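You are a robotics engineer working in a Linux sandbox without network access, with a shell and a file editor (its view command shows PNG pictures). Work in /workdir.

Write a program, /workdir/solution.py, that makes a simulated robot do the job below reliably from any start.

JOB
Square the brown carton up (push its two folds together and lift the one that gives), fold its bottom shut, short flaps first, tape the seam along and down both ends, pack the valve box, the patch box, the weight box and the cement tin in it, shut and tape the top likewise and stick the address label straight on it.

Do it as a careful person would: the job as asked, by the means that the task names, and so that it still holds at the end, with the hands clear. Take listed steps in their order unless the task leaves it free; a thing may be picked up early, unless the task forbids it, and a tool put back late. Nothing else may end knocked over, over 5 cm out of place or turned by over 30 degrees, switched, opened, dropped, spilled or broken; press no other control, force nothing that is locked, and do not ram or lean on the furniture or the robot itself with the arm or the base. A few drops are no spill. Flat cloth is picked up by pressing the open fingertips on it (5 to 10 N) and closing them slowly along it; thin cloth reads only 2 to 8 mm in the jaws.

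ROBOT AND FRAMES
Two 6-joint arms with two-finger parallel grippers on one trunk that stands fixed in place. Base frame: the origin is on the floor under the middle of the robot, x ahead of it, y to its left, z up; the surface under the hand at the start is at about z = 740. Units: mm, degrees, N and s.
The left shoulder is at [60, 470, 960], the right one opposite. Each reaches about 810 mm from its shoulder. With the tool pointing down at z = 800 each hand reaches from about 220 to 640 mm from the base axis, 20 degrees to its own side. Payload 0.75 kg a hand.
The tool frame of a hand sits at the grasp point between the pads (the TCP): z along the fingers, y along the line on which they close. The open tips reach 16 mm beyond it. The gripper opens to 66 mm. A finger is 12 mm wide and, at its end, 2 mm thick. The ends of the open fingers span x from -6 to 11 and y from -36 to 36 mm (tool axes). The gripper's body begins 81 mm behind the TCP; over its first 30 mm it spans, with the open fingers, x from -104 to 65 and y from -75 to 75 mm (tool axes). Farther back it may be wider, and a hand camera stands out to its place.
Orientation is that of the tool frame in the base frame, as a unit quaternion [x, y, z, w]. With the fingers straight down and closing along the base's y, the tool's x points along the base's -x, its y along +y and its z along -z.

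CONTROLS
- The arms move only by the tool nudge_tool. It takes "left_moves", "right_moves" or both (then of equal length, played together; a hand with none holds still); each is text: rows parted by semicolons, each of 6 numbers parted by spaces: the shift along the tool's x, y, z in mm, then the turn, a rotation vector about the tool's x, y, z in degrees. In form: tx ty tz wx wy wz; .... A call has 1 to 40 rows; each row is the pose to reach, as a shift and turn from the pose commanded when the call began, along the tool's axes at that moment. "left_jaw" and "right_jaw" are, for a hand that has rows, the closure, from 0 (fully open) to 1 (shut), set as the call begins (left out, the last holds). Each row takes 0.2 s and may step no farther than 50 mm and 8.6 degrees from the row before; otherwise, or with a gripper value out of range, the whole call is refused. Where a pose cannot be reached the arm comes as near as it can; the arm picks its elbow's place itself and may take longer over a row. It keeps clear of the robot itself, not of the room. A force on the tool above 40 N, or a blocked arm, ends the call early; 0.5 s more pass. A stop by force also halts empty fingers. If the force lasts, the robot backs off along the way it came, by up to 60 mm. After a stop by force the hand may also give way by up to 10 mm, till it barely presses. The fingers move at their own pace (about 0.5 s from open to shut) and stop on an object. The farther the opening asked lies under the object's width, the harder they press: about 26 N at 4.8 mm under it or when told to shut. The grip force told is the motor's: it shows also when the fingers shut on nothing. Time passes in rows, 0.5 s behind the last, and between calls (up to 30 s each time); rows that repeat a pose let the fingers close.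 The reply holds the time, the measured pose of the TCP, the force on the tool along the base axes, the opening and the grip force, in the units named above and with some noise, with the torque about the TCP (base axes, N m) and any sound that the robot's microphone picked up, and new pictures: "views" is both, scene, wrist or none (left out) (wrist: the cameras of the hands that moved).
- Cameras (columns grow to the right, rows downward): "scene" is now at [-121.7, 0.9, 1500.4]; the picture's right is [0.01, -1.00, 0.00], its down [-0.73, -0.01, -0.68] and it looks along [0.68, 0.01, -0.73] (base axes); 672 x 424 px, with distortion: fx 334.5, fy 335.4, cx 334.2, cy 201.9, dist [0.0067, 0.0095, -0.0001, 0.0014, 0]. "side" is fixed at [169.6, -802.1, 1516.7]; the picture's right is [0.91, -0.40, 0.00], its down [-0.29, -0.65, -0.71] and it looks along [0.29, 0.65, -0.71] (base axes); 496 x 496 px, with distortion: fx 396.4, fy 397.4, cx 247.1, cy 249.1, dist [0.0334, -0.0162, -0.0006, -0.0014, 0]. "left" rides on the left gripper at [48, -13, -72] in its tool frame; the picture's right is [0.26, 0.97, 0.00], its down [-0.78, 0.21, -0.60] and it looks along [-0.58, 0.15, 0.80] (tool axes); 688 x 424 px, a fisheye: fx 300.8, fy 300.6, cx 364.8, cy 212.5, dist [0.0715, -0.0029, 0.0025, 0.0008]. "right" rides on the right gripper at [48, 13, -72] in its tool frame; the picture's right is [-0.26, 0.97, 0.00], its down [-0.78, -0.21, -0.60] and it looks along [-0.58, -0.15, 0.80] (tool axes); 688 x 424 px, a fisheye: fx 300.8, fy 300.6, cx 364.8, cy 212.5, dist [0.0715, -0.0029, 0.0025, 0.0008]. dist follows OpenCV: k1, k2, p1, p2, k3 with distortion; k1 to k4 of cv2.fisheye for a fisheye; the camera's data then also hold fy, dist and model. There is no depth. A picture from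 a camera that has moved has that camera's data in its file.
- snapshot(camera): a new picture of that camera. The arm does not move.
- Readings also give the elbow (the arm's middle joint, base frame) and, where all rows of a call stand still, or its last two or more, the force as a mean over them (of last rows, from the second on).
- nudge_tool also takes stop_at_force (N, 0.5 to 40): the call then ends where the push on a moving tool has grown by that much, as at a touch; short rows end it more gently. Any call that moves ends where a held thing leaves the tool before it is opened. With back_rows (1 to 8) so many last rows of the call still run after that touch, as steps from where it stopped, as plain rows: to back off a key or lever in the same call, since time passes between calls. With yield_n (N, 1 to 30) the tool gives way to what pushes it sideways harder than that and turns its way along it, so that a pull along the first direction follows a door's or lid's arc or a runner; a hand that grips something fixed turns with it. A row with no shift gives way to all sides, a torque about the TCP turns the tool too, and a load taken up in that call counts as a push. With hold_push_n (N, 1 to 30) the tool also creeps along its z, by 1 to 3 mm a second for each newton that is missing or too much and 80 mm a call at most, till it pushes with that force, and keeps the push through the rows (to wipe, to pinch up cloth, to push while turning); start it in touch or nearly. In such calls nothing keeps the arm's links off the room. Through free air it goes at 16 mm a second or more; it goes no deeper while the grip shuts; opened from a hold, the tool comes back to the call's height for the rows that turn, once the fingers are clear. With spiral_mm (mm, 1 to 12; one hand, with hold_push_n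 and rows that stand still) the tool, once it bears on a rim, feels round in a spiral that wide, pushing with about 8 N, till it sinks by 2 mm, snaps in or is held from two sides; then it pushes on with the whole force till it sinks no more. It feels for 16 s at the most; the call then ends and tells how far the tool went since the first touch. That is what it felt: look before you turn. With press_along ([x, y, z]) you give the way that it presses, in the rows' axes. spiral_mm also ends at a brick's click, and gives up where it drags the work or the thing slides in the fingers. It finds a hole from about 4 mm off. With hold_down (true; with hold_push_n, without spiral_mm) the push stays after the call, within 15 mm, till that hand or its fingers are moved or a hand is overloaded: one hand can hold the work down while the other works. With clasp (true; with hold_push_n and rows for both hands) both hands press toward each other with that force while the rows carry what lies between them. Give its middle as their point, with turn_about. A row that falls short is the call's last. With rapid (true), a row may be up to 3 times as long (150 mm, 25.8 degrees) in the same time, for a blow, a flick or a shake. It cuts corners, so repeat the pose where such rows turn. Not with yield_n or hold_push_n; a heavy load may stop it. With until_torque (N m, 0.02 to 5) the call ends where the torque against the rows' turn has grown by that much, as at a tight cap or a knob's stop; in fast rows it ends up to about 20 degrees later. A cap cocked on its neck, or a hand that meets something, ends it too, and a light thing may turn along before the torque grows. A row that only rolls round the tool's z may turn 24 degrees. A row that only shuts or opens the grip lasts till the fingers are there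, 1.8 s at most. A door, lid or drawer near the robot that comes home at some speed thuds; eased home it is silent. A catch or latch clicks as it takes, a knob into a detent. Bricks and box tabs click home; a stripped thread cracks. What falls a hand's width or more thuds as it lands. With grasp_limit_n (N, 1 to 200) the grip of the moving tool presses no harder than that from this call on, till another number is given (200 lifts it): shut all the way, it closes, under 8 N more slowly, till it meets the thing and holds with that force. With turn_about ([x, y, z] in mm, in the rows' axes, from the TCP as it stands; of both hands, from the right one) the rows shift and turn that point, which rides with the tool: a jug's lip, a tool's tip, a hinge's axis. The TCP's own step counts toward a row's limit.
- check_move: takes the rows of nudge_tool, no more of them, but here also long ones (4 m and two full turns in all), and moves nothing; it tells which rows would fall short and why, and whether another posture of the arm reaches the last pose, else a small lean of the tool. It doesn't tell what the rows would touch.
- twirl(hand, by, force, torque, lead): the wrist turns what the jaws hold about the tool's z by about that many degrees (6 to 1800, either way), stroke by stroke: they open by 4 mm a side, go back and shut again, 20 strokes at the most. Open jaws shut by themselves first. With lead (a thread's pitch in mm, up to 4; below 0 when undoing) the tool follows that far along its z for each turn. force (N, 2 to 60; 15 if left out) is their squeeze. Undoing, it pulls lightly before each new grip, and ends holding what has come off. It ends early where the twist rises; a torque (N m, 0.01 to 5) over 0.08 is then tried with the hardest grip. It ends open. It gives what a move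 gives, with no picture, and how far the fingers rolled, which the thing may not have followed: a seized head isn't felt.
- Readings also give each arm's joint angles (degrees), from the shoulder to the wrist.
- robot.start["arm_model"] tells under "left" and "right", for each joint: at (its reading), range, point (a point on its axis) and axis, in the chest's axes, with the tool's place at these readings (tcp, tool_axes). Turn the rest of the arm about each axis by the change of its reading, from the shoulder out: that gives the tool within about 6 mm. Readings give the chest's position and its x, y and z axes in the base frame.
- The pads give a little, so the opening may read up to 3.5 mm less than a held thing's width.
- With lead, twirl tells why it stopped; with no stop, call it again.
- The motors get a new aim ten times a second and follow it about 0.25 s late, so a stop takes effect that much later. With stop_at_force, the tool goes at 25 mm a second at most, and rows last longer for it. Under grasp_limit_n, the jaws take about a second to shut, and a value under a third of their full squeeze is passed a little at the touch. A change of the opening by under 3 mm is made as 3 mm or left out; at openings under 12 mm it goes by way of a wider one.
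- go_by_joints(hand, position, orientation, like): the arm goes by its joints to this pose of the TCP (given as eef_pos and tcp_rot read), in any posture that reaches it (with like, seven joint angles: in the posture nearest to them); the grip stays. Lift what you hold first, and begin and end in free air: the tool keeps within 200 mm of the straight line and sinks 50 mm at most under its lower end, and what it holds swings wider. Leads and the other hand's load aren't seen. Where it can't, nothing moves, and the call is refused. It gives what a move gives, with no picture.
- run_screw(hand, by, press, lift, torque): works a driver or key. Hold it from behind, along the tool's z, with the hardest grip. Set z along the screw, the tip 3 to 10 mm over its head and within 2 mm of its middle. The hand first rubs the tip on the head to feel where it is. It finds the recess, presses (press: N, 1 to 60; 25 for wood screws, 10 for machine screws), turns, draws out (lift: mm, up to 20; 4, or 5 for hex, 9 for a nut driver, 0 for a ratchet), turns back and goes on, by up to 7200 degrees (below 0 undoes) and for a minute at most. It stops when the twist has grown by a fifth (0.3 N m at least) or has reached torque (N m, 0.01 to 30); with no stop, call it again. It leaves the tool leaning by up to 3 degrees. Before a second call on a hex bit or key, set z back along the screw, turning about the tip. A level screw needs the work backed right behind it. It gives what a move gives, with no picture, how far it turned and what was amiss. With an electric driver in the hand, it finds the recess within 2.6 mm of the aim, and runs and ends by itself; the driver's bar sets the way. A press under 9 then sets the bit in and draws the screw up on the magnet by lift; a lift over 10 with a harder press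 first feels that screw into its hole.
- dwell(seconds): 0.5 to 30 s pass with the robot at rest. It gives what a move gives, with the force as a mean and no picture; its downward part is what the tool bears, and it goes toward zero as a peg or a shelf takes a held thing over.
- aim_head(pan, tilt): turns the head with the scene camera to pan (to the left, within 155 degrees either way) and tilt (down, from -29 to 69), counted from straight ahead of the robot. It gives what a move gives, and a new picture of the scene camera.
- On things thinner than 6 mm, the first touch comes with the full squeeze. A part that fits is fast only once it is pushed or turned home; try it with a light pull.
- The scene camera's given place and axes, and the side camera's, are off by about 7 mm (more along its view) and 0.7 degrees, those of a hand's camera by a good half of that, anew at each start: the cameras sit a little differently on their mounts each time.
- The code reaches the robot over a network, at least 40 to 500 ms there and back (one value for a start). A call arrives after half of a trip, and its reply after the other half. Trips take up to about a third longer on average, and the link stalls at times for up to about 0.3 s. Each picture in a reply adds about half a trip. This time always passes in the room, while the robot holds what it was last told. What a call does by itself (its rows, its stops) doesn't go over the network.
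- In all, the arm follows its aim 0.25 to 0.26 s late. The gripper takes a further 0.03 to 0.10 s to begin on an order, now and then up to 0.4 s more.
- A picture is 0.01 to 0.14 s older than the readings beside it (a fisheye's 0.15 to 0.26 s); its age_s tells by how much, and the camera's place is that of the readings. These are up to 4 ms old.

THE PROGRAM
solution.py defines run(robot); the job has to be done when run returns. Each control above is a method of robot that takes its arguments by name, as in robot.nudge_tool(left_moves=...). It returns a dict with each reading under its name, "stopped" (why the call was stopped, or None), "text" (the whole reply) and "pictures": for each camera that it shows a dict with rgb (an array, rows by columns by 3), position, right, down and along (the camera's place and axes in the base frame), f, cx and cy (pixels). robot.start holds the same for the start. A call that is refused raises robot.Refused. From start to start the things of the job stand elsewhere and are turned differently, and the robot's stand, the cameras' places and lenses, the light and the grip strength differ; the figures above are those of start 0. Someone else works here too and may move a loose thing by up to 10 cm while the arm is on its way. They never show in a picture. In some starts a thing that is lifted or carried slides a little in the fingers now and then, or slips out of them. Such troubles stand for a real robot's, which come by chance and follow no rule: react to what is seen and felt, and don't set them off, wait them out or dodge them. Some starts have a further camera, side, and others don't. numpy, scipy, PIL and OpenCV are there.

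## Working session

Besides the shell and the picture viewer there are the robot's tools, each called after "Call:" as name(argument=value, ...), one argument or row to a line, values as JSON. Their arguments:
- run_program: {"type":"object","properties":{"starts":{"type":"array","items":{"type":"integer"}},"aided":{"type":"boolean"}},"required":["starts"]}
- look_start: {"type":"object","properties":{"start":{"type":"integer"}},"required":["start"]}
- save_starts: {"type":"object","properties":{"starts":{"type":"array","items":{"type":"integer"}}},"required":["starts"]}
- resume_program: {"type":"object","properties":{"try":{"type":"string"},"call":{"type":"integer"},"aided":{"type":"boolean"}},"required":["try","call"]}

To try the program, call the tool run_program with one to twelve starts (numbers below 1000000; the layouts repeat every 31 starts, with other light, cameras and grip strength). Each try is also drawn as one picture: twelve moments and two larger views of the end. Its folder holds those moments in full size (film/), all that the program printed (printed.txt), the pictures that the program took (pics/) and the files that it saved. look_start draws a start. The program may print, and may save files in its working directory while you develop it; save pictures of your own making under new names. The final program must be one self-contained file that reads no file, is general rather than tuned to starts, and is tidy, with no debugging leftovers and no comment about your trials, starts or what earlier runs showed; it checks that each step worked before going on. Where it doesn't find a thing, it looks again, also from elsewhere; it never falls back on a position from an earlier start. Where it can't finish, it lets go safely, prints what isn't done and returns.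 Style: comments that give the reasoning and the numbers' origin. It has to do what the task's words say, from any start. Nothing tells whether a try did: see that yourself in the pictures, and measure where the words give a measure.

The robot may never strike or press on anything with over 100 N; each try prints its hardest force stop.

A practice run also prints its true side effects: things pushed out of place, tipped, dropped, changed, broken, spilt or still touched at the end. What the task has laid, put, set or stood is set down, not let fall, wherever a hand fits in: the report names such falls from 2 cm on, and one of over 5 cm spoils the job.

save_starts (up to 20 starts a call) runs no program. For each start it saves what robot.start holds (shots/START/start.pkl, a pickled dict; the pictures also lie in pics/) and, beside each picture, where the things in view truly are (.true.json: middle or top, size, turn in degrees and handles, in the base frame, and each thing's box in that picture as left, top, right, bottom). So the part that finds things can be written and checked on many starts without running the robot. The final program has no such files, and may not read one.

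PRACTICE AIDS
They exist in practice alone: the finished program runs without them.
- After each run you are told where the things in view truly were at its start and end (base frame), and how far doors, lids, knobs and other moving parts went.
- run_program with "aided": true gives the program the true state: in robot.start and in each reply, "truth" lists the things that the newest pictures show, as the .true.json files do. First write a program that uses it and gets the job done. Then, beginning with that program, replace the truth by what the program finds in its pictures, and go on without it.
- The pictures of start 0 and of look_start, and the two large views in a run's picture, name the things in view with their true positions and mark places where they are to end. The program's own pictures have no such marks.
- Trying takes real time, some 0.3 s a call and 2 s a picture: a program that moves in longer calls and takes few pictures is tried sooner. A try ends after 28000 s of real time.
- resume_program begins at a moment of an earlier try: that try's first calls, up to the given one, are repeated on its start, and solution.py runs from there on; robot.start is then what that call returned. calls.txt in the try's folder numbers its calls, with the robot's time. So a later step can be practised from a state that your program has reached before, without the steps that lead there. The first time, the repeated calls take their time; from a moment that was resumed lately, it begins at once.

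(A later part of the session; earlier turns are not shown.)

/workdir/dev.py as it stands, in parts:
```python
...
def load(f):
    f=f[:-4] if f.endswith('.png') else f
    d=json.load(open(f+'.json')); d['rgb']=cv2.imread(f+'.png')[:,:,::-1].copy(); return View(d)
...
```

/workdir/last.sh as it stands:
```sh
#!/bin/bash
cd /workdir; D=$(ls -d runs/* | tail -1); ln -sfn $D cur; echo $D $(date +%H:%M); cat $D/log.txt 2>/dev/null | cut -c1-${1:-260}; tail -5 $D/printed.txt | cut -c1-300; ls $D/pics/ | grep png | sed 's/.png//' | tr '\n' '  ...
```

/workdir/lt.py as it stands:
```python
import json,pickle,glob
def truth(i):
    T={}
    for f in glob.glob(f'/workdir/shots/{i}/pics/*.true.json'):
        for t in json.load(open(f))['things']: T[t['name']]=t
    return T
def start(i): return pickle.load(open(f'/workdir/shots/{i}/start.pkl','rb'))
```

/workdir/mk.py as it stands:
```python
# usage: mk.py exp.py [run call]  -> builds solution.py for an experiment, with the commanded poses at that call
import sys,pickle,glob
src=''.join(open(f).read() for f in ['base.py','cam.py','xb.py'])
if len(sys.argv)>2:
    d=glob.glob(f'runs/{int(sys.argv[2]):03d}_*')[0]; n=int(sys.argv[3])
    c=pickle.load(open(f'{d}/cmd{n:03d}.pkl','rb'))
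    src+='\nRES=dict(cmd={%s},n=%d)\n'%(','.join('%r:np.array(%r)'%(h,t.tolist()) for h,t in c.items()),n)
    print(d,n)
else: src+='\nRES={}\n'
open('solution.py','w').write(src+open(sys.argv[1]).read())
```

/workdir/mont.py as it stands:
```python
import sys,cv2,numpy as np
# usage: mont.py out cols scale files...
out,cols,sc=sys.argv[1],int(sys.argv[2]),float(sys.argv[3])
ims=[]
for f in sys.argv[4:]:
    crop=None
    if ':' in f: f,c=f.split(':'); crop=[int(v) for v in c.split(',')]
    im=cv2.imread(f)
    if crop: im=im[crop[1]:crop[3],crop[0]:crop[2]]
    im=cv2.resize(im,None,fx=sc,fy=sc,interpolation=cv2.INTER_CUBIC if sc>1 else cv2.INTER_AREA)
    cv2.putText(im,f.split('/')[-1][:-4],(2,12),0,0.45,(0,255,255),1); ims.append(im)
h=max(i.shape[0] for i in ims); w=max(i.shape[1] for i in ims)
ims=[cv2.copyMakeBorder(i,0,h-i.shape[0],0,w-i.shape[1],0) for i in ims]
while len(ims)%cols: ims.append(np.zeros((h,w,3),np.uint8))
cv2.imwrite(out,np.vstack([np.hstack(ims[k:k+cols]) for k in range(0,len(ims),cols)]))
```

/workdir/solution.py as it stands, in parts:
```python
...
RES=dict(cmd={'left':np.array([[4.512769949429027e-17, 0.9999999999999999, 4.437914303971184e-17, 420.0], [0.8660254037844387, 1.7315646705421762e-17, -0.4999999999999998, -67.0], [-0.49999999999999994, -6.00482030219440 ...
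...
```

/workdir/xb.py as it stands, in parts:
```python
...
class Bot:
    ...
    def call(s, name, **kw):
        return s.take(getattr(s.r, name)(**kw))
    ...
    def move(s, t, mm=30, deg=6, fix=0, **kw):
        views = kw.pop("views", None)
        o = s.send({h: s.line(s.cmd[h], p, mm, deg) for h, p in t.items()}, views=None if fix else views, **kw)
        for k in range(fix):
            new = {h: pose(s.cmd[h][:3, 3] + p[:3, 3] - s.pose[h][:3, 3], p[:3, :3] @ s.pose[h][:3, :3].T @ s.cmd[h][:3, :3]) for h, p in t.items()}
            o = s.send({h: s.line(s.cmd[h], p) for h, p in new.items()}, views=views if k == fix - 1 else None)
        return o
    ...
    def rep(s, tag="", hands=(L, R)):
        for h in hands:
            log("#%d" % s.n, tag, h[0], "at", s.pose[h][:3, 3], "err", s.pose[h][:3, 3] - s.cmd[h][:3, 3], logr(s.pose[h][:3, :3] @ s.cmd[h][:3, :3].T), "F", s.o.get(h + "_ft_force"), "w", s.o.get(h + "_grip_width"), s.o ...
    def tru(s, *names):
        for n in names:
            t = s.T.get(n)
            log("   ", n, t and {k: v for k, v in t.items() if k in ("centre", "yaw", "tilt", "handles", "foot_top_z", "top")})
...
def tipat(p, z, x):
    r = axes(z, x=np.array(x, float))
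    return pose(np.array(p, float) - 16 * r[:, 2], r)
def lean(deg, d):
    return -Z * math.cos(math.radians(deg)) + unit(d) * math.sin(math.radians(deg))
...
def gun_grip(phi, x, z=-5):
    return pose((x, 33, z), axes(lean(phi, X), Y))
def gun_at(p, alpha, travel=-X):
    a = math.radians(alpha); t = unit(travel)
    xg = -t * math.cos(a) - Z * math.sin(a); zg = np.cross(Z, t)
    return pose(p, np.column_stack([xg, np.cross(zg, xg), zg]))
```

Call:
resume_program(
  try="016_start15",
  call=15,
  aided=true,
)

```text
start 15: the program ran to its end; ended at 44 s after 15 calls; force stops 0; side effects: depot carton left bottom is still touched; depot gun is still touched; picture: runs/017_start15/film.png
truly, at the start (base frame, mm): brown carton middle [440.0, -165.0, 742.0], turned -90.0 degrees; valve box middle [332.0, 98.0, 761.0], turned 149.0 degrees; brown carton inside top [395.0, -165.0, 828.0], turned -90.0 degrees; patch box middle [349.0, 224.0, 756.0], turned -69.0 degrees; weight box middle [436.0, 134.0, 757.0], turned 83.0 degrees; cement tin middle [445.0, 50.0, 766.0], turned -90.0 degrees; address label middle [555.0, 80.0, 815.0], turned -90.0 degrees; brown carton left bottom flap middle [350.0, -130.0, 749.0], turned to 0.0 degrees (shut 90.0, open 0.0); brown carton front bottom flap middle [346.0, -165.0, 742.0], turned to 0.0 degrees (shut 90.0, open 0.0); brown carton left wall middle [440.0, -130.0, 749.0], turned to 2.0 degrees (shut 90.0, open 0.0); brown carton back bottom flap middle [346.0, -335.0, 752.0], turned to 0.0 degrees (shut 90.0, open 0.0); spare tape roll middle [470.0, 300.0, 764.0], turned -90.0 degrees; brown carton left top flap middle [530.0, -130.0, 749.0], turned to 0.0 degrees (shut 90.0, open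 0.0); brown carton front top flap middle [534.0, -165.0, 742.0], turned to 0.0 degrees (shut 90.0, open 0.0); label feeder middle [581.0, 80.0, 777.0], turned -90.0 degrees; brown carton back wall middle [440.0, -335.0, 752.0], turned to 178.0 degrees (shut 90.0, open 0.0)
truly, at the end (base frame, mm): brown carton middle [452.0, -178.0, 742.0], turned -91.0 degrees; valve box middle [332.0, 98.0, 761.0], turned 149.0 degrees; brown carton inside top [407.0, -177.0, 828.0], turned -91.0 degrees; patch box middle [349.0, 224.0, 756.0], turned -69.0 degrees; weight box middle [436.0, 134.0, 757.0], turned 83.0 degrees; cement tin middle [445.0, 50.0, 766.0], turned -90.0 degrees; address label middle [555.0, 80.0, 815.0], turned -90.0 degrees; brown carton left wall middle [453.0, -143.0, 749.0], turned to 2.0 degrees (shut 90.0, open 0.0); brown carton left bottom flap middle [363.0, -141.0, 748.0], turned to 0.3 degrees (shut 90.0, open 0.0); red tape gun middle [335.0, -254.0, 958.0], turned -1.0 degrees; brown carton front bottom flap middle [358.0, -176.0, 742.0], turned to -0.0 degrees (shut 90.0, open 0.0); brown carton left top flap middle [542.0, -145.0, 749.0], turned to 0.0 degrees (shut 90.0, open 0.0); brown carton front top flap middle [546.0, -180.0, 742.0], turned to 0.0 degrees (shut 90.0, open 0.0); label feeder middle [581.0, 80.0, 777.0], turned -90.0 degrees; brown carton back wall middle [448.0, -348.0, 752.0], turned to 178.0 degrees (shut 90.0, open 0.0); brown carton back bottom flap middle [355.0, -346.0, 752.0], turned to 0.0 degrees (shut 90.0, open 0.0)
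truly, parts that move: brown carton left bottom flap turns from 90 (shut) to 0 (open) degrees: 0 at the start, 0 to 0.3 on the way, 0.3 at the end; brown carton front bottom flap turns from 90 (shut) to 0 (open) degrees: 0 at the start, 0 to 0 on the way, -0 at the end; brown carton left wall turns from 90 (shut) to 0 (open) degrees: 2 at the start, 2 to 2 on the way, 2 at the end; brown carton back bottom flap turns from 90 (shut) to 0 (open) degrees: 0 at the start, 0 to 0 on the way, 0 at the end; brown carton left top flap turns from 90 (shut) to 0 (open) degrees: 0 at the start, 0 to 0 on the way, 0 at the end; brown carton front top flap turns from 90 (shut) to 0 (open) degrees: 0 at the start, 0 to 0 on the way, 0 at the end; brown carton back wall turns from 90 (shut) to 0 (open) degrees: 178 at the start, 178 to 178 on the way, 178 at the end; brown carton right bottom flap turns from 90 (shut) to 0 (open) degrees: -0 at the start, -0 to -0 on the way, -0 at the end
```

```bash
cd /workdir && ./last.sh
```

```text
runs/017_start15 18:18
#16 over r at [ 435.3 -243.5  985.9] err [ -0.8   1.5 -15.5] [-0.1  2.5 -0.4] F [13.9, 6.5, -5.8] w 21.8 31.9
      roller by reading [ 509.9 -249.3  771.1]
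    red tape gun {'centre': [495.0, -251.0, 924.0], 'yaw': 0.0, 'tilt': 89, 'foot_top_z': [759.0, 1089.0], 'handles': [[434.0, -252.0, 997.0]]}
    brown carton {'centre': [452.0, -178.0, 742.0], 'yaw': -91.0, 'tilt': 0, 'foot_top_z': [740.0, 744.0]}
#17 down r at [ 408.4 -245.4  970.7] err [ 2.3 -0.4 -0.7] [0.2 0.  0.2] F [11.8, 3.7, 1.6] w 21.8 32.1
      roller by reading [ 492.3 -249.3  759.3]
#18 down r at [ 408.2 -244.4  968.8] err [2.1 0.6 7.4] [ 0.7 -0.9  0.2] F [5.0, 1.2, 7.7] w 21.8 32.7
      roller by reading [ 495.5 -246.5  758.8]
#19 down r at [ 408.9 -243.9  967.6] err [ 2.8  1.1 14.2] [ 1.1 -1.7  0.5] F [0.8, -0.4, 9.9] w 21.8 31.9
      roller by reading [ 498.9 -244.3  758.7]
#20 down r at [ 410.  -243.3  964.7] err [ 3.9  1.7 17.3] [ 1.1 -2.3  0.6] F [0.0, -1.6, 13.1] w 21.8 32.4
      roller by reading [ 502.4 -243.2  756.8]
#21 down r at [ 410.8 -243.   960.3] err [ 4.7  2.  18.9] [ 1.2 -2.8  0.7] F [0.4, -1.3, 12.7] w 22.1 31.8
      roller by reading [ 504.8 -242.4  753.2]
    red tape gun {'centre': [479.0, -250.0, 908.0], 'yaw': 2.0, 'tilt': 90, 'foot_top_z': [748.0, 1067.0], 'handles': [[408.0, -253.0, 971.0]]}
    brown carton {'centre': [452.0, -178.0, 742.0], 'yaw': -91.0, 'tilt': 0, 'foot_top_z': [740.0, 743.0]}
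#23 pull r at [ 393.  -244.2  955.4] err [6.9 0.8 9. ] [ 0.1 -2.2  1.3] F [12.1, 2.3, 5.0] w 22.9 32.3
      roller by reading [ 485.1 -246.9  747.5]
#24 pull r at [ 371.2 -243.2  955.4] err [5.1 1.8 9. ] [ 0.1 -2.2  1.2] F [9.9, 2.4, 4.4] w 22.9 31.8
      roller by reading [ 463.2 -246.   747.4]
#25 pull r at [ 352.6 -243.4  955.6] err [6.5 1.6 9.2] [ 0.2 -2.2  1.1] F [11.1, 2.3, 4.4] w 22.9 31.7
      roller by reading [ 444.8 -245.8  747.7]
#26 pull r at [ 323.  -244.5  954.6] err [6.9 0.5 8.2] [ 0.3 -2.6  1.3] F [9.9, 3.4, 6.4] w 22.9 31.8
      roller by reading [ 416.3 -246.5  747.2]
    red tape gun {'centre': [392.0, -251.0, 905.0], 'yaw': 2.0, 'tilt': 89, 'foot_top_z': [748.0, 1063.0], 'handles': [[318.0, -254.0, 965.0]]}
    brown carton {'centre': [452.0, -178.0, 742.0], 'yaw': -91.0, 'tilt': 0, 'foot_top_z': [740.0, 743.0]}
#28 up r at [ 294.7 -247.7  988.7] err [ -1.4  -2.7 -12.7] [-0.7  2.  -0.6] F [4.0, 2.1, -14.0] w 21.8 32.2
      roller by reading [ 371.2 -256.1  774.6]
#29 up r at [ 275.4 -245.8 1018.4] err [ -0.7  -0.8 -13. ] [-0.8  1.8 -0.7] F [4.4, 3.1, -13.2] w 21.8 31.5
      roller by reading [ 352.4 -254.8  804.6]
    red tape gun {'centre': [335.0, -254.0, 958.0], 'yaw': -1.0, 'tilt': 88, 'foot_top_z': [793.0, 1123.0], 'handles': [[273.0, -253.0, 1030.0]]}
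    brown carton {'centre': [452.0, -178.0, 742.0], 'yaw': -91.0, 'tilt': 0, 'foot_top_z': [740.0, 744.0]}
020_scene 021_scene 027_side 033_side 036_scene 037_side 
```

```bash
cd /workdir && python3 mont.py v/a.png 3 2.5 cur/pics/027_side.png:160,200,400,420 cur/pics/033_side.png:160,200,400,420 cur/pics/037_side.png:160,200,400,420
```

```text
(no output)
```

View /workdir/v/a.png

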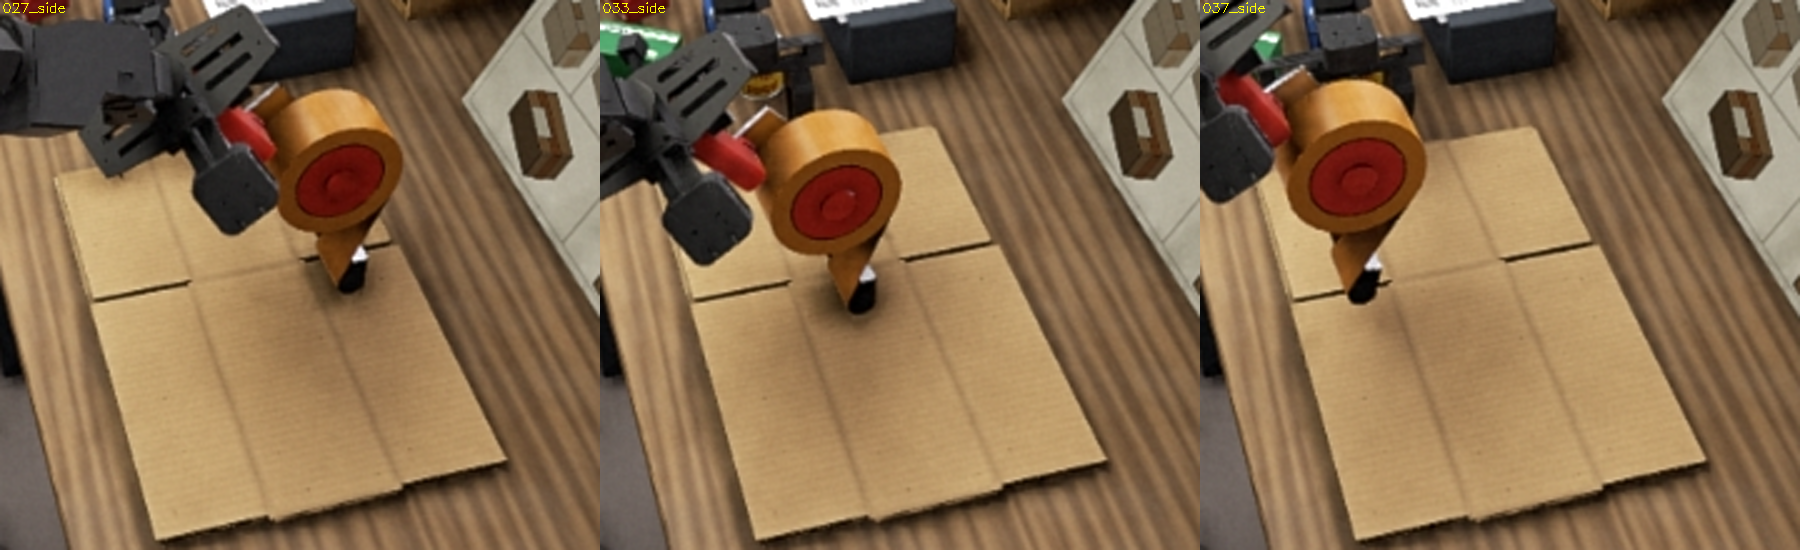

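```bash
cd /workdir && cat > exp5.py <<'E'
def run(robot):
    b = Bot(robot, **RES)
    H = gun_grip(59, -225)
    def g(p, a, tag, mm=10, views=None, **kw):
        b.move({R: gun_at(p, a) @ H}, mm=mm, deg=4, views=views, **kw); b.rep(tag, [R])
        if views: b.tru("red tape gun", "brown carton")
    b.move({L: tipat((420, 0, 900), lean(30, -Y), Y)})
    b.move({L: tipat((420, 150, 950), lean(30, -Y), Y)})
    for a in (80, 45):
        g((480, -143, 800), a, "over")
        g((480, -143, 760), a, "down")
        g((480, -143, 738), a, "down", mm=4)
        b.call("snapshot", camera="side");b.tru("red tape gun", "brown carton")
        for x in (450, 420, 390):
            g((x, -143, 738), a, "pull")
        b.call("snapshot", camera="side"); b.tru("red tape gun", "brown carton")
        g((380, -143, 810), a, "up"); b.call("snapshot", camera="side")
E
python3 mk.py exp5.py 16 15
```

```text
runs/016_start15 15
```

Call:
resume_program(
  try="016_start15",
  call=15,
  aided=true,
)

```text
start 15: the program ran to its end; ended at 55 s after 22 calls; force stops 0; side effects: depot gun is still touched; picture: runs/018_start15/film.png
truly, at the start (base frame, mm): brown carton middle [440.0, -165.0, 742.0], turned -90.0 degrees; valve box middle [332.0, 98.0, 761.0], turned 149.0 degrees; brown carton inside top [395.0, -165.0, 828.0], turned -90.0 degrees; patch box middle [349.0, 224.0, 756.0], turned -69.0 degrees; weight box middle [436.0, 134.0, 757.0], turned 83.0 degrees; cement tin middle [445.0, 50.0, 766.0], turned -90.0 degrees; address label middle [555.0, 80.0, 815.0], turned -90.0 degrees; brown carton left bottom flap middle [350.0, -130.0, 749.0], turned to 0.0 degrees (shut 90.0, open 0.0); brown carton front bottom flap middle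 [346.0, -165.0, 742.0], turned to 0.0 degrees (shut 90.0, open 0.0); brown carton left wall middle [440.0, -130.0, 749.0], turned to 2.0 degrees (shut 90.0, open 0.0); brown carton back bottom flap middle [346.0, -335.0, 752.0], turned to 0.0 degrees (shut 90.0, open 0.0); spare tape roll middle [470.0, 300.0, 764.0], turned -90.0 degrees; brown carton left top flap middle [530.0, -130.0, 749.0], turned to 0.0 degrees (shut 90.0, open 0.0); brown carton front top flap middle [534.0, -165.0, 742.0], turned to 0.0 degrees (shut 90.0, open 0.0); label feeder middle [581.0, 80.0, 777.0], turned -90.0 degrees; brown carton back wall middle [440.0, -335.0, 752.0], turned to 178.0 degrees (shut 90.0, open 0.0)
truly, at the end (base frame, mm): brown carton middle [449.0, -159.0, 742.0], turned -92.0 degrees; valve box middle [332.0, 98.0, 761.0], turned 149.0 degrees; brown carton inside top [404.0, -157.0, 828.0], turned -92.0 degrees; patch box middle [349.0, 224.0, 756.0], turned -69.0 degrees; weight box middle [436.0, 134.0, 757.0], turned 83.0 degrees; cement tin middle [445.0, 50.0, 766.0], turned -90.0 degrees; address label middle [555.0, 80.0, 815.0], turned -90.0 degrees; red tape gun middle [383.0, -154.0, 944.0], turned -1.0 degrees; spare tape roll middle [470.0, 300.0, 764.0], turned -90.0 degrees; label feeder middle [581.0, 80.0, 777.0], turned -90.0 degrees; brown carton left bottom flap middle [360.0, -120.0, 748.0], turned to 0.2 degrees (shut 90.0, open 0.0); brown carton front bottom flap middle [355.0, -155.0, 742.0], turned to 0.0 degrees (shut 90.0, open 0.0); brown carton left wall middle [450.0, -124.0, 749.0], turned to 2.0 degrees (shut 90.0, open 0.0); brown carton back bottom flap middle [348.0, -325.0, 752.0], turned to 0.0 degrees (shut 90.0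, open 0.0); brown carton back wall middle [442.0, -329.0, 752.0], turned to 178.0 degrees (shut 90.0, open 0.0); brown carton left top flap middle [540.0, -128.0, 749.0], turned to 0.0 degrees (shut 90.0, open 0.0)
truly, parts that move: brown carton left bottom flap turns from 90 (shut) to 0 (open) degrees: 0 at the start, 0 to 0.3 on the way, 0.2 at the end; brown carton front bottom flap turns from 90 (shut) to 0 (open) degrees: 0 at the start, 0 to 0 on the way, 0 at the end; brown carton left wall turns from 90 (shut) to 0 (open) degrees: 2 at the start, 2 to 2 on the way, 2 at the end; brown carton back bottom flap turns from 90 (shut) to 0 (open) degrees: 0 at the start, 0 to 0 on the way, 0 at the end; brown carton left top flap turns from 90 (shut) to 0 (open) degrees: 0 at the start, 0 to 0 on the way, 0 at the end; brown carton front top flap turns from 90 (shut) to 0 (open) degrees: 0 at the start, 0 to 0 on the way, 0 at the end; brown carton back wall turns from 90 (shut) to 0 (open) degrees: 178 at the start, 178 to 178 on the way, 178 at the end
```

```bash
cd /workdir && ./last.sh; python3 mont.py v/a.png 3 2.2 $(for f in cur/pics/*side.png; do echo $f:120,160,400,420; done)
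```

```text
runs/018_start15 18:22
#18 over r at [ 471.6 -141.8 1022.3] err [-1.8 -3.8 -5. ] [-0.4  0.2 -0.3] F [-13.7, -9.4, -8.6] w 21.8 32.2
#19 down r at [ 472.4 -140.6  988.9] err [-1.  -2.6  1.6] [-0.2  0.2 -0.5] F [1.2, -0.1, 2.5] w 21.8 32.1
#20 down r at [ 474.9 -132.9  986.5] err [ 1.5  5.1 21.2] [ 2.2 -1.1 -0.6] F [9.0, 6.5, 16.0] w 21.8 31.7
    red tape gun {'centre': [513.0, -141.0, 912.0], 'yaw': -3.0, 'tilt': 89, 'foot_top_z': [748.0, 1076.0], 'handles': [[476.0, -140.0, 1000.0]]}
    brown carton {'centre': [449.0, -159.0, 742.0], 'yaw': -92.0, 'tilt': 0, 'foot_top_z': [740.0, 743.0]}
#22 pull r at [ 450.6 -135.6  983.9] err [ 7.2  2.4 18.6] [ 1.8 -2.6  0.5] F [12.5, 6.3, 15.3] w 21.9 32.4
#23 pull r at [ 420.6 -135.9  982.5] err [ 7.2  2.1 17.2] [ 1.5 -2.7  0.9] F [12.7, 5.8, 12.0] w 22.4 31.9
#24 pull r at [ 389.9 -134.1  981.6] err [ 6.5  3.9 16.3] [ 1.4 -2.8  1. ] F [11.4, 6.6, 12.8] w 22.6 32.1
    red tape gun {'centre': [437.0, -142.0, 913.0], 'yaw': -3.0, 'tilt': 88, 'foot_top_z': [747.0, 1080.0], 'handles': [[389.0, -141.0, 995.0]]}
    brown carton {'centre': [449.0, -159.0, 742.0], 'yaw': -92.0, 'tilt': 0, 'foot_top_z': [740.0, 743.0]}
#26 up r at [ 373.4 -139.5 1016.3] err [ -0.   -1.5 -21. ] [-1.7  2.2 -0.4] F [3.3, 1.7, -12.4] w 21.8 31.8
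  #28 ['right hand out of reach, approached as far as the arm can: row 6 (row 6: joint 4 at its end (1 is at the shoulder); short by 4.0 mm and 2.0 degrees)']
#28 over r at [ 358.6 -139.9  987.6] err [14.4 -1.9  5.2] [-0.8 15.9 -0.4] F [12.1, 11.0, -4.5] w 21.8 31.9
#29 down r at [ 348.3 -141.   966.6] err [ 4.1 -3.  24.2] [ 0.7 14.1 -0. ] F [3.5, 1.1, 3.2] w 21.8 31.9
#30 down r at [ 345.4 -136.9  959.7] err [ 1.2  1.1 39.3] [ 1.4 11.8  1.5] F [0.7, 2.1, 11.5] w 21.8 32.7
    red tape gun {'centre': [410.0, -144.0, 907.0], 'yaw': 0.0, 'tilt': 88, 'foot_top_z': [745.0, 1069.0], 'handles': [[341.0, -144.0, 972.0]]}
    brown carton {'centre': [449.0, -159.0, 742.0], 'yaw': -92.0, 'tilt': 0, 'foot_top_z': [740.0, 743.0]}
  #32 ['right hand out of reach, approached as far as the arm can: row 2 (row 2: joint 4 at its end (1 is at the shoulder); short by 12.0 mm and 1.0 degrees)']
#32 pull r at [ 338.8 -137.   955.2] err [24.6  1.  34.8] [ 0.8 12.   2.5] F [7.2, 6.1, 5.4] w 22.1 32.2
  #33 ['right hand out of reach, approached as far as the arm can: row 2 (row 2: joint 4 at its end (1 is at the shoulder); short by 12.0 mm and 1.0 degrees)']
#33 pull r at [ 331.2 -139.6  954.6] err [47.  -1.6 34.2] [ 0.6 12.4  2.7] F [9.5, 8.2, 0.8] w 22.2 31.9
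  #34 ['right hand out of reach, approached as far as the arm can: row 2 (row 2: joint 4 at its end (1 is at the shoulder); short by 12.0 mm and 1.0 degrees)']
#34 pull r at [ 321.5 -141.8  955.8] err [67.3 -3.8 35.4] [ 0.7 13.   3. ] F [8.7, 8.0, 0.0] w 22.2 32.1
    red tape gun {'centre': [388.0, -147.0, 905.0], 'yaw': 1.0, 'tilt': 88, 'foot_top_z': [745.0, 1065.0], 'handles': [[316.0, -149.0, 968.0]]}
    brown carton {'centre': [449.0, -159.0, 742.0], 'yaw': -92.0, 'tilt': 0, 'foot_top_z': [740.0, 743.0]}
#36 up r at [ 324.9 -147.1 1003.2] err [80.7 -9.1 10.8] [-0.3 17.   1. ] F [0.6, 4.1, -13.3] w 21.8 32.5
020_scene 027_side 032_side 034_side 039_side 044_side 046_side 
```

View /workdir/v/a.png

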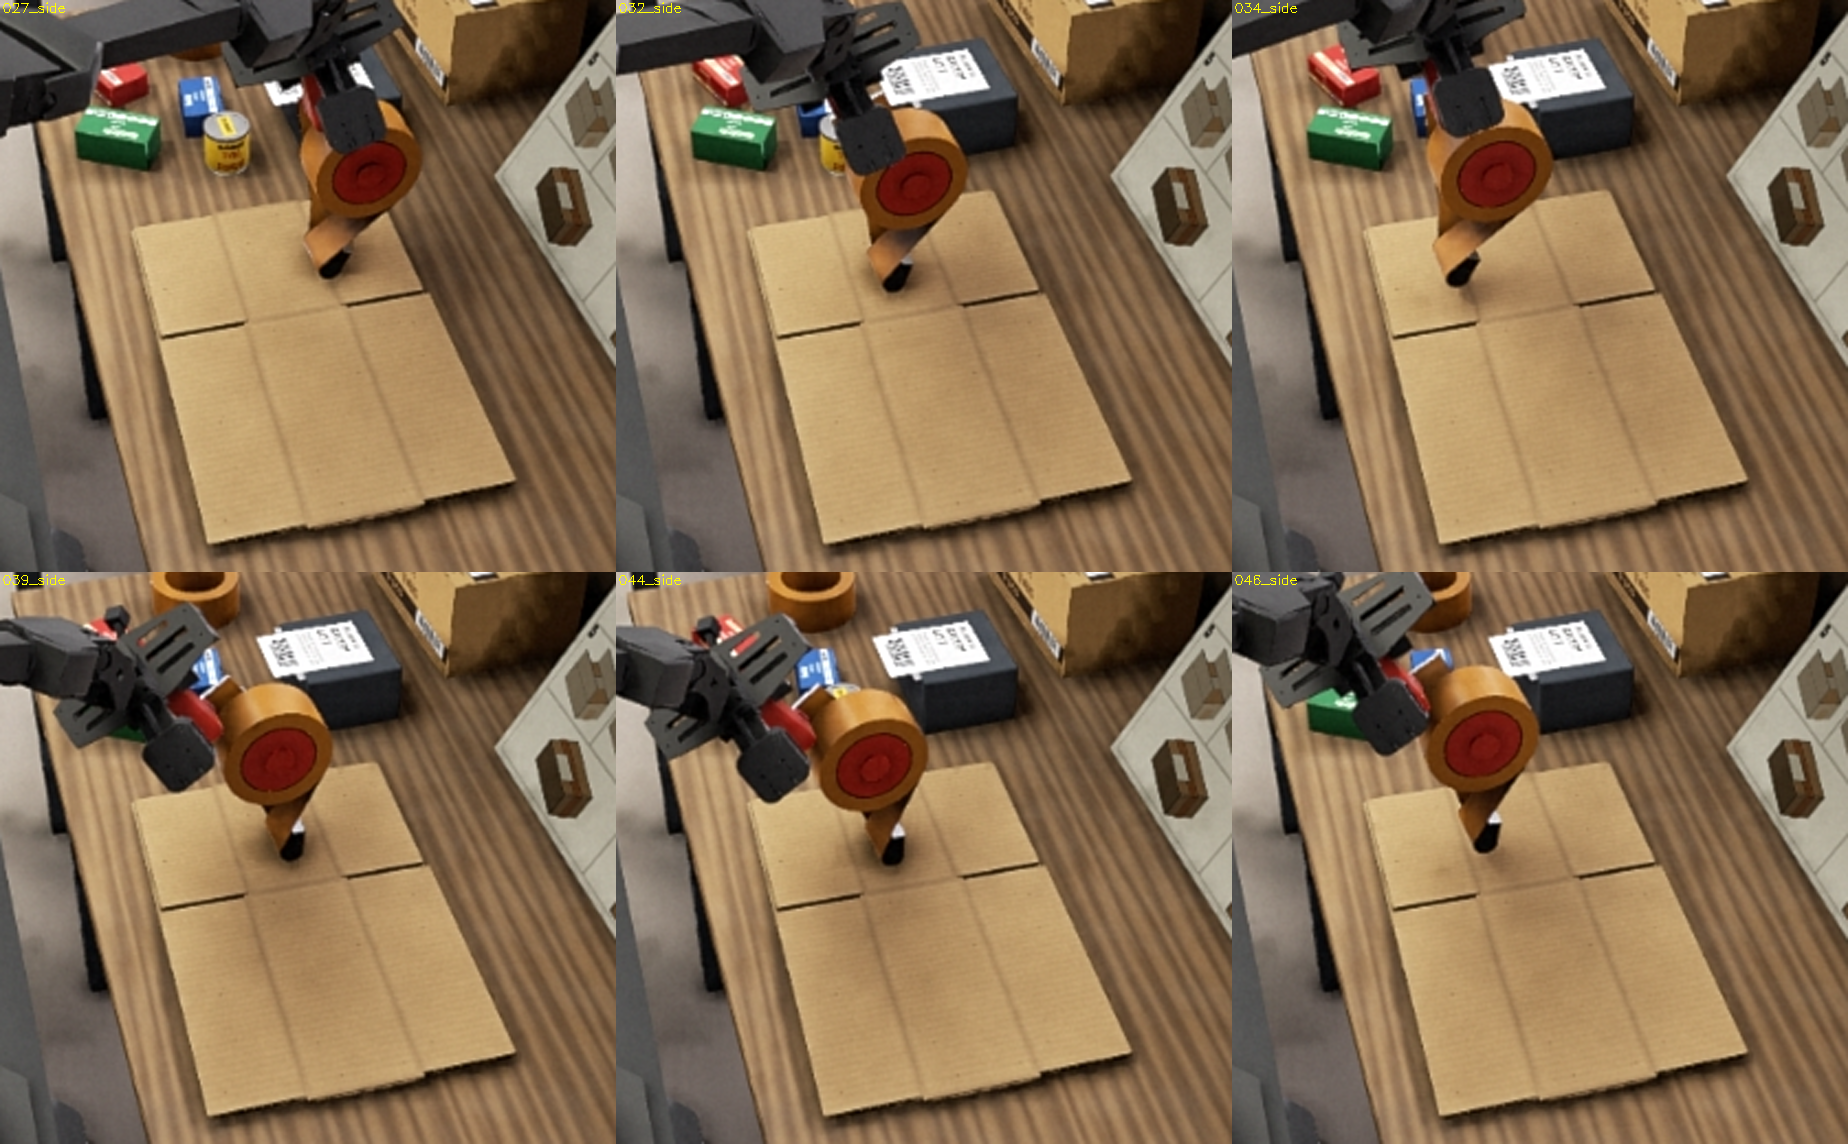

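```bash
cd /workdir; for f in exp1.py exp2.py exp3.py; do echo "== $f"; cat $f; done; ls runs; cat runs/008_*/log.txt | cut -c1-220 | tail -32; cat runs/011_*/log.txt | cut -c1-220
```

```text
== exp1.py
def run(robot):
    b = Bot(robot)
    b.call("aim_head", pan=-15, tilt=50)
    g = vec(415, -644, 769)
    b.goto({L: down((330, 300, 1000)), R: down(g + 90 * Z, 5)}, right_jaw=0.3)
    b.move({R: down(g + 40 * Z, 5)}, fix=1, views="wrist"); b.rep("above", [R])
    b.move({R: down(g, 5)}, mm=12, fix=1, views="wrist"); b.rep("at", [R])
    b.jaw(R, 0, views="wrist"); b.rep("shut", [R]); b.tru("red tape gun")
    b.move({R: shifted(b.cmd[R], 40 * Z)}, mm=8, views="both"); b.rep("lift", [R]); b.tru("red tape gun")
    b.move({R: shifted(b.cmd[R], 120 * Z)}, mm=15, views="both"); b.rep("lift", [R]); b.tru("red tape gun")
    b.call("dwell", seconds=10); b.call("snapshot", camera="right"); b.tru("red tape gun")
    # nose toward the left camera
    t = down((400, -230, 900), 80)
    b.move({R: t, L: look(L, (420, 50, 1040), (430, -40, 900), -Z)}, mm=20, deg=4, views="both"); b.rep("show"); b.tru("red tape gun")
    b.move({L: look(L, (430, 90, 980), (420, -40, 850), -Z)}, views="wrist"); b.rep("show"); b.tru("red tape gun")
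    t = pose((400, -230, 950), rot(Y, -80) @ t[:3, :3])
    b.move({L: look(L, (400, 160, 1050), (400, -40, 900), -Z)})
    b.move({R: t}, mm=20, deg=4, views="both"); b.rep("rolled"); b.tru("red tape gun")
== exp2.py
def run(robot):
    b = Bot(robot)
    b.call("aim_head", pan=-5, tilt=55)
    yl, yr = 107, -303
    tl = tipat((393, yl + 28, 746), lean(22, -Y), Y)
    tr = tipat((391, yr - 18, 746), lean(25, Y), -Y)
    b.goto({L: shifted(tl, 120 * Z), R: shifted(tr, 120 * Z)})
    b.move({L: shifted(tl, 20 * Z), R: shifted(tr, 20 * Z)}, fix=1); b.rep()
    for k in range(8):
        b.move({L: shifted(b.cmd[L], -4 * Z), R: shifted(b.cmd[R], -4 * Z)}); b.rep("down")
    zt = b.pose[R][2, 3]
    b.move({L: shifted(b.cmd[L], 4 * Z)})
    y0 = tr[1, 3]
    for h in (0, 3, 5, 7):
        t = pose((tr[0, 3], y0, zt + h), tr[:3, :3])
        b.move({R: t}, mm=8, fix=2); b.rep("h%d" % h, [R])
        for k in range(14):
            dz = np.clip(zt + h - b.pose[R][2, 3], -2, 2)
            b.move({R: shifted(b.cmd[R], 6 * Y + dz * Z)}, mm=3)
            if b.o["right_ft_force"][1] < -24 or b.o["stopped"]: break
        b.call("snapshot", camera="right"); b.rep("pushed"); b.carton()
        y0 = b.pose[R][1, 3] - 10
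        c = b.cmd[R].copy()
        b.move({R: shifted(c, 45 * Z + 3 * Y)}, mm=5, views="scene"); b.rep("lifted", [R]); b.carton()
        if b.T.get("brown carton left wall", {}).get("now", 2) > 4: break
        b.move({R: c}, mm=8)
== exp3.py
def run(robot):
    b = Bot(robot, **RES)
    b.call("snapshot", camera="side")
    c = b.cmd[R].copy()
    for k in range(1, 6):
        b.move({R: shifted(c, vec(0, -30 * k, -2 * k * k))}, mm=5); state(b); b.rep("back", [R]); b.carton()
    b.call("dwell", seconds=10); state(b); b.carton()
003_start0
004_start0
005_start15
006_start15
007_start15
008_start8
009_start8
010_start8
011_start8
012_start8
013_start15
014_start15
015_start15
016_start15
017_start15
018_start15
#4  l at [393.7 140.8 779.6] err [ 5.2 -0.3  5.8] [ 0.2 -0.9 -0.2] F [0.6, -0.2, 5.7] w 66.0 0.1
#4  r at [ 390.7 -326.4  780.5] err [2.8 5.7 6.9] [ 1.4 -0.6  0.1] F [2.8, 0.1, 4.9] w 66.0 0.0
#5 down l at [393.5 139.8 776. ] err [ 5.  -1.3  6.2] [-0.2 -0.9 -0.2] F [2.9, -3.1, 5.7] w 66.0 0.0
#5 down r at [ 390.3 -327.2  775.4] err [2.4 4.9 5.8] [ 1.2 -0.5  0.1] F [3.3, -1.0, 5.3] w 66.0 0.1
#6 down l at [392.5 140.2 771.6] err [ 4.  -0.9  5.8] [-0.1 -0.8 -0.3] F [1.8, -2.0, 4.6] w 66.0 0.1
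#6 down r at [ 389.6 -327.2  770.6] err [1.7 4.9 5. ] [ 1.1 -0.2 -0.1] F [-1.3, -2.4, 6.2] w 66.0 0.1
#7 down l at [392.2 140.3 765.7] err [ 3.7 -0.8  3.9] [-0.  -0.7 -0.3] F [0.3, -2.4, 5.0] w 66.0 0.0
#7 down r at [ 389.7 -327.3  767.7] err [1.8 4.8 6.1] [ 1.1 -0.4 -0. ] F [1.9, -1.5, 5.4] w 66.0 0.0
#8 down l at [392.1 140.5 762.6] err [ 3.6 -0.6  4.8] [-0.1 -0.8 -0.3] F [1.5, -1.1, 5.2] w 66.0 0.1
#8 down r at [ 389.3 -327.3  763.4] err [1.4 4.8 5.8] [ 1.2 -0.3 -0.1] F [1.2, -1.7, 4.5] w 66.0 0.1
#9 down l at [392.8 140.2 760.1] err [ 4.3 -0.9  6.3] [-0.2 -0.8  0.1] F [0.0, -0.1, 7.3] w 65.7 0.0
#9 down r at [ 388.1 -327.4  758.1] err [0.2 4.7 4.5] [ 1.1 -0.1  0.1] F [-1.3, -0.8, 5.3] w 66.0 0.1
#10 down l at [393.6 140.1 760. ] err [ 5.1 -1.  10.2] [-0.3 -1.   0. ] F [-2.9, 2.8, 12.9] w 65.3 0.2
#10 down r at [ 388.2 -327.5  755. ] err [0.3 4.6 5.4] [ 1.1 -0.1  0.1] F [-4.9, -1.5, 7.8] w 65.7 0.1
#11 down l at [394.  140.3 759.6] err [ 5.5 -0.8 13.8] [-0.5 -1.   0. ] F [-8.2, 7.7, 19.1] w 64.4 0.0
#11 down r at [ 389.  -327.5  754.5] err [1.1 4.6 8.9] [ 1.3 -0.5  0.1] F [-8.9, -4.6, 17.1] w 64.4 0.1
#12 down l at [394.7 140.1 759.6] err [ 6.2 -1.  17.8] [-0.8 -0.9  0.4] F [-10.6, 11.9, 26.6] w 63.7 0.2
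#12 down r at [ 389.8 -327.7  753.9] err [ 1.9  4.4 12.3] [ 1.5 -0.7  0.1] F [-13.3, -9.9, 28.3] w 63.0 0.0
#16 h0 r at [ 390.8 -327.8  754.6] err [-4.   5.8  2.2] [1.5 0.1 0.2] F [-8.0, -1.0, 3.5] w 66.0 0.0
  #26 ['taken']
#26 pushed l at [394.5 140.6 759.6] err [ 6.  -0.5 13.8] [-0.5 -1.3 -0.6] F None w None None
#26 pushed r at [ 400.4 -291.5  754.4] err [  5.6 -11.9   7.1] [ 0.7 -1.3  0.1] F None w None None
    #26 carton C[399, 8, 742] y-93 t0 Ktf=0 Kw=178[391, -161, 752] fbf=0 lbf=0 ltf=0 lw=2[401, 43, 749] rbf=0 rtf=0 rw=2[390, -197, 746]
#27 lifted r at [ 395.  -288.5  781.4] err [  0.2 -11.9 -10.9] [-0.3  0.2  0.8] F [2.9, -15.2, -9.5] w 65.7 0.1
    #27 carton C[397, 9, 751] y-93 t4 Ktf=0 Kw=178[387, -159, 774] fbf=0 lbf=0 ltf=0 lw=2[399, 44, 755] rbf=0 rtf=0 rw=2[385, -195, 770]
#31 h3 r at [ 388.6 -304.6  754.9] err [-3.8  5.4 -6.2] [1.1 1.2 0.3] F [8.1, 1.5, -7.7] w 66.0 0.1
  #39 ['taken']
#39 pushed l at [398.2 143.2 759.6] err [ 9.7  2.1 13.8] [-0.5 -1.6 -0.5] F None w None None
#39 pushed r at [ 396.2 -287.   758.9] err [  3.8 -19.   -1.7] [-0.5 -1.3  1.5] F None w None None
    #39 carton C[407, 13, 742] y-90 t0 Kbf=0 Kw=178[407, -157, 752] fbf=0 lbf=0 ltf=0 lw=2[407, 48, 749] rbf=0 rtf=0 rw=2[408, -192, 745]
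#40 lifted r at [ 392.9 -281.2  794.8] err [  0.5 -16.2 -10.8] [-0.8  0.1  0.9] F [-1.9, -20.3, -6.6] w 65.7 0.1
    #40 carton C[406, 13, 742] y-91 t0 Kbf=0 Kw=165[404, -151, 789] fbf=0 lbf=0 ltf=0 lw=14[406, 52, 767] rbf=0 rtf=0 rw=14[404, -190, 764]
#47  l at [401.9 139.8 769.7] err [ 6.9 -3.5  9.4] [-0.4 -0.7  0.7] F [2.6, -2.9, 9.1] w 66.0 0.0
#47  r at [ 397.1 -253.3  853.3] err [-2.9 -1.6 -7.9] [-0.1  1.3 -0.1] F [1.0, -1.9, -7.0] w 66.0 0.1
    #47 carton C[408, 19, 747] y-91 t3 Kw=148[405, -122, 846] fbf=0 ftf=0 lbf=0 ltf=0 lw=31[409, 70, 793] rbf=0 rtf=0 rw=31[404, -172, 800]
#49 at 60 r at [ 410.2 -204.8  894.2] err [ 5.2 -5.   6.3] [ 0.1 -1.3 -0.2] F [2.7, -6.3, 5.0] w 66.0 0.1
    #49 carton C[415, 19, 746] y-89 t2 Kw=123[417, -70, 894] fbf=0 ftf=0 lbf=0 ltf=0 lw=56[414, 96, 817] rbf=0 rtf=0 rw=56[419, -147, 823]
#51 at 90 r at [ 404.5 -126.5  909.9] err [-0.5 -1.5  6.4] [ 0.9 -0.2  0. ] F [-8.9, -7.8, 3.8] w 66.0 0.1
    #51 carton C[418, 6, 742] y-88 t0 Kbf=0 Kw=89[418, 8, 915] fbf=0 lbf=0 ltf=0 lw=90[413, 129, 829] rbf=0 rtf=0 rw=90[423, -115, 829]
    #54 carton C[413, 13, 742] y-90 t0 Ktf=0 Kw=116[413, -62, 898] fbf=0 lbf=0 ltf=0 lw=63[414, 97, 821] rbf=0 rtf=0 rw=63[412, -146, 819]
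#56 at 105 r at [ 414.2 -103.2  905.4] err [  9.2 -14.5   6.4] [ 0.4 -0.7 -1. ] F [-11.5, -28.4, 8.3] w 66.0 0.0
    #56 carton C[426, 9, 766] y-87 t12 Kw=91[424, 40, 937] fbf=0 ftf=0 lbf=0 ltf=0 lw=88[418, 143, 827] rbf=0 rtf=0 rw=88[432, -95, 876]
    #59 carton C[415, 13, 742] y-92 t0 Ktf=0 Kw=116[412, -64, 897] fbf=0 lbf=0 ltf=0 lw=63[418, 96, 820] rbf=0 rtf=0 rw=63[410, -147, 819]
  #60 ['stops so far: 1, the hardest at 40 N', 'stopped in row 28 (right hand): the force on the tool passed its limit at 40 N (the readings are from after the stop); the commanded pose is now the measured one']
STOP stopped in row 28 (right hand): the force on the tool passed its limit at 40 N (the readings are from after the stop); the commanded pose is now the measured one
#61 at 120 r at [422.9 -95.  897.6] err [0. 0. 0.] [0. 0. 0.] F [4.6, 3.4, -1.8] w 66.0 0.0
    #61 carton C[437, 15, 759] y-87 t8 Kbf=0 Kw=87[435, 49, 929] fbf=0 lbf=0 ltf=0 lw=93[430, 153, 827] rbf=0 rtf=0 rw=93[442, -88, 862]
```

```bash
cd /workdir && cat runs/012_*/log.txt | cut -c1-200; echo; cat runs/009_*/log.txt | cut -c1-200 | grep carton;  echo; cat runs/010_*/log.txt | cut -c1-200 | grep carton; python3 -c "
from lt import *
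T=truth(8)
for n in ['brown carton','brown carton left wall','brown carton left top flap','brown carton inside','address label']: print(T[n])"; ls runs/012_*/pics | head -20
```

```text
#54 back r at [ 406.8 -152.5  903.3] err [1.8 2.5 1.8] [ 0.7  0.4 -0.2] F [7.3, 2.4, -0.6] w 66.0 0.1
    #54 carton C[419, 9, 742] y-87 t0 Kbf=0 Kw=98[420, -17, 913] fbf=0 lbf=0 ltf=0 lw=81[414, 118, 828] rbf=0 rtf=0 rw=81[425, -126, 827]
#56 back r at [ 406.4 -182.6  896.9] err [1.4 2.4 1.4] [ 0.7  0.3 -0.1] F [6.7, 1.8, -1.4] w 66.0 0.0
    #56 carton C[419, 13, 742] y-88 t0 Kbf=0 Kw=111[421, -49, 904] fbf=0 lbf=0 ltf=0 lw=68[416, 104, 824] rbf=0 rtf=0 rw=68[424, -140, 822]
#58 back r at [ 407.2 -211.4  892.4] err [2.2 3.6 6.9] [ 0.9 -0.6 -0. ] F [2.2, 2.1, 4.6] w 66.0 0.0
    #58 carton C[418, 16, 742] y-88 t0 Kbf=0 Ktf=0 Kw=153[423, -136, 821] fbf=0 lbf=0 ltf=0 lw=26[417, 61, 783] rbf=0 rw=26[424, -181, 780]
#60 back r at [ 406.9 -241.5  877.6] err [1.9 3.5 6.1] [ 1.  -0.7 -0.1] F [2.1, 2.0, 3.9] w 66.0 0.0
    #60 carton C[418, 16, 742] y-88 t0 Kbf=0 Kw=153[423, -136, 821] fbf=0 lbf=0 ltf=0 lw=26[417, 61, 783] rbf=0 rtf=0 rw=26[424, -181, 780]
#62 back r at [ 406.4 -270.9  858.4] err [1.4 4.1 4.9] [ 0.9 -0.5  0.1] F [-0.5, 1.7, 4.6] w 66.0 0.1
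    #62 carton C[418, 16, 742] y-88 t0 Kw=153[423, -136, 821] fbf=0 ftf=0 lbf=0 ltf=0 lw=26[417, 61, 783] rbf=0 rtf=0 rw=26[424, -181, 780]
    #64 carton C[418, 16, 742] y-88 t0 Kw=153[423, -136, 821] fbf=0 ftf=0 lbf=0 ltf=0 lw=26[417, 61, 783] rbf=0 rtf=0 rw=26[424, -181, 780]

    #45 carton C[408, 13, 742] y-90 t0 Kbf=0 Ktf=0 Kw=143[408, -123, 848] fbf=0 ftf=0 lbf=0 ltf=0 lw=36[408, 66, 796] rbf=0
    #47 carton C[409, 12, 742] y-90 t0 Kbf=0 Ktf=0 Kw=177[409, -158, 752] fbf=0 ftf=0 lbf=0 ltf=0 lw=2[409, 47, 749]
    #49 carton C[409, 12, 742] y-90 t0 Kbf=0 Ktf=0 Kw=177[409, -158, 752] fbf=0 ftf=0 lbf=0 ltf=0 lw=2[409, 47, 749]

    #48 carton C[400, 33, 742] y-92 t0 Kbf=0 Ktf=0 Kw=176[393, -136, 756] rbf=0 rtf=0 rw=3[392, -172, 747]
    #55 carton C[400, 33, 742] y-92 t0 Kbf=0 Ktf=0 Kw=176[393, -136, 756] rbf=0 rtf=0 rw=3[392, -172, 747]
    #63 carton C[400, 33, 742] y-92 t0 Kbf=0 Ktf=0 Kw=176[393, -136, 756] ftf=0 rbf=0 rtf=0 rw=3[392, -172, 747]
    #66 carton C[400, 33, 742] y-92 t0 Kbf=0 Ktf=0 Kw=176[393, -136, 756] rbf=0 rtf=0 rw=3[392, -172, 747]
    #78 carton C[400, 33, 742] y-92 t0 Kbf=0 Ktf=0 Kw=176[393, -136, 756] ftf=0 lw=3[401, 68, 751] rbf=0 rtf=0 rw=3[392, -172, 747]
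    #81 carton C[400, 33, 742] y-92 t0 Kbf=0 Ktf=0 Kw=176[393, -136, 756] rbf=0 rtf=0 rw=3[392, -172, 747]
    #97 carton C[400, 33, 742] y-92 t0 Kbf=0 Ktf=0 Kw=176[393, -136, 756] fbf=0 ftf=0 lbf=0 ltf=0 lw=3[401, 68, 751] rw=3[392, -172, 747]
    #100 carton C[400, 33, 742] y-92 t0 Kbf=0 Ktf=0 Kw=176[393, -136, 756] rbf=0 rtf=0 rw=3[392, -172, 747]
{'name': 'brown carton', 'centre': [393.0, -13.0, 742.0], 'size': [240.0, 101.0, 4.0], 'yaw': -90.0, 'tilt': 0, 'foot_top_z': [740.0, 743.0], 'box': [123, -69, 170, 24]}
{'name': 'brown carton left wall', 'centre': [394.0, 22.0, 749.0], 'moves': 'turns', 'axis': [-1.0, 0.01, 0.0], 'pivot': [393.0, -63.0, 750.0], 'now': 2.0, 'shut_open': [90.0, 0.0], 'box': [9, -122, 191, 64]}
{'name': 'brown carton left top flap', 'centre': [484.0, 21.0, 749.0], 'handles': [[518.0, 21.0, 749.0]], 'moves': 'turns', 'axis': [0.01, 1.0, -0.03], 'pivot': [440.0, 22.0, 749.0], 'now': 0.0, 'shut_open': [90.0, 0.0], 'box': [21, -43, 164, 107]}
{'name': 'brown carton inside', 'top': [349.0, -13.0, 828.0], 'size': [228.0, 158.0], 'yaw': -90.0}
{'name': 'address label', 'centre': [568.0, 277.0, 815.0], 'size': [76.0, 114.0, 0.0], 'yaw': -107.0, 'tilt': 0, 'foot_top_z': [814.0, 816.0], 'box': [198, 96, 272, 206]}
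066_scene.json
066_scene.png
067_side.json
067_side.png
069_scene.json
069_scene.png
071_scene.json
071_scene.png
073_scene.json
073_scene.png
075_scene.json
075_scene.png
077_scene.json
077_scene.png
080_scene.json
080_scene.png
```

```bash
cd /workdir && python3 -c "
from lt import *
T=truth(8)
for n,t in T.items():
    if 'carton' not in n: print(n,t.get('centre'),t.get('yaw'))"; python3 mont.py v/a.png 2 1.5 runs/012_*/pics/066_scene.png runs/012_*/pics/067_side.png; python3 -c "
import pickle,numpy as np
np.set_printoptions(precision=2,suppress=True)
print(pickle.load(open('/workdir/runs/011_start8/cmd051.pkl','rb')))"
```

```text
valve box [305.0, 192.0, 761.0] -29.0
patch box [346.0, 364.0, 756.0] -57.0
weight box [446.0, 322.0, 757.0] -13.0
cement tin [467.0, 173.0, 766.0] -117.0
address label [568.0, 277.0, 815.0] -107.0
spare tape roll [470.0, 450.0, 764.0] -90.0
{'left': array([[ -0.  ,   1.  ,  -0.  , 395.  ],
       [  0.64,   0.  ,  -0.77, 143.26],
       [ -0.77,   0.  ,  -0.64, 760.28],
       [  0.  ,   0.  ,   0.  ,   1.  ]]), 'right': array([[  -0.  ,   -1.  ,    0.  ,  405.  ],
       [  -0.34,    0.  ,    0.94, -125.04],
       [  -0.94,    0.  ,   -0.34,  903.47],
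       [   0.  ,    0.  ,    0.  ,    1.  ]])}
```

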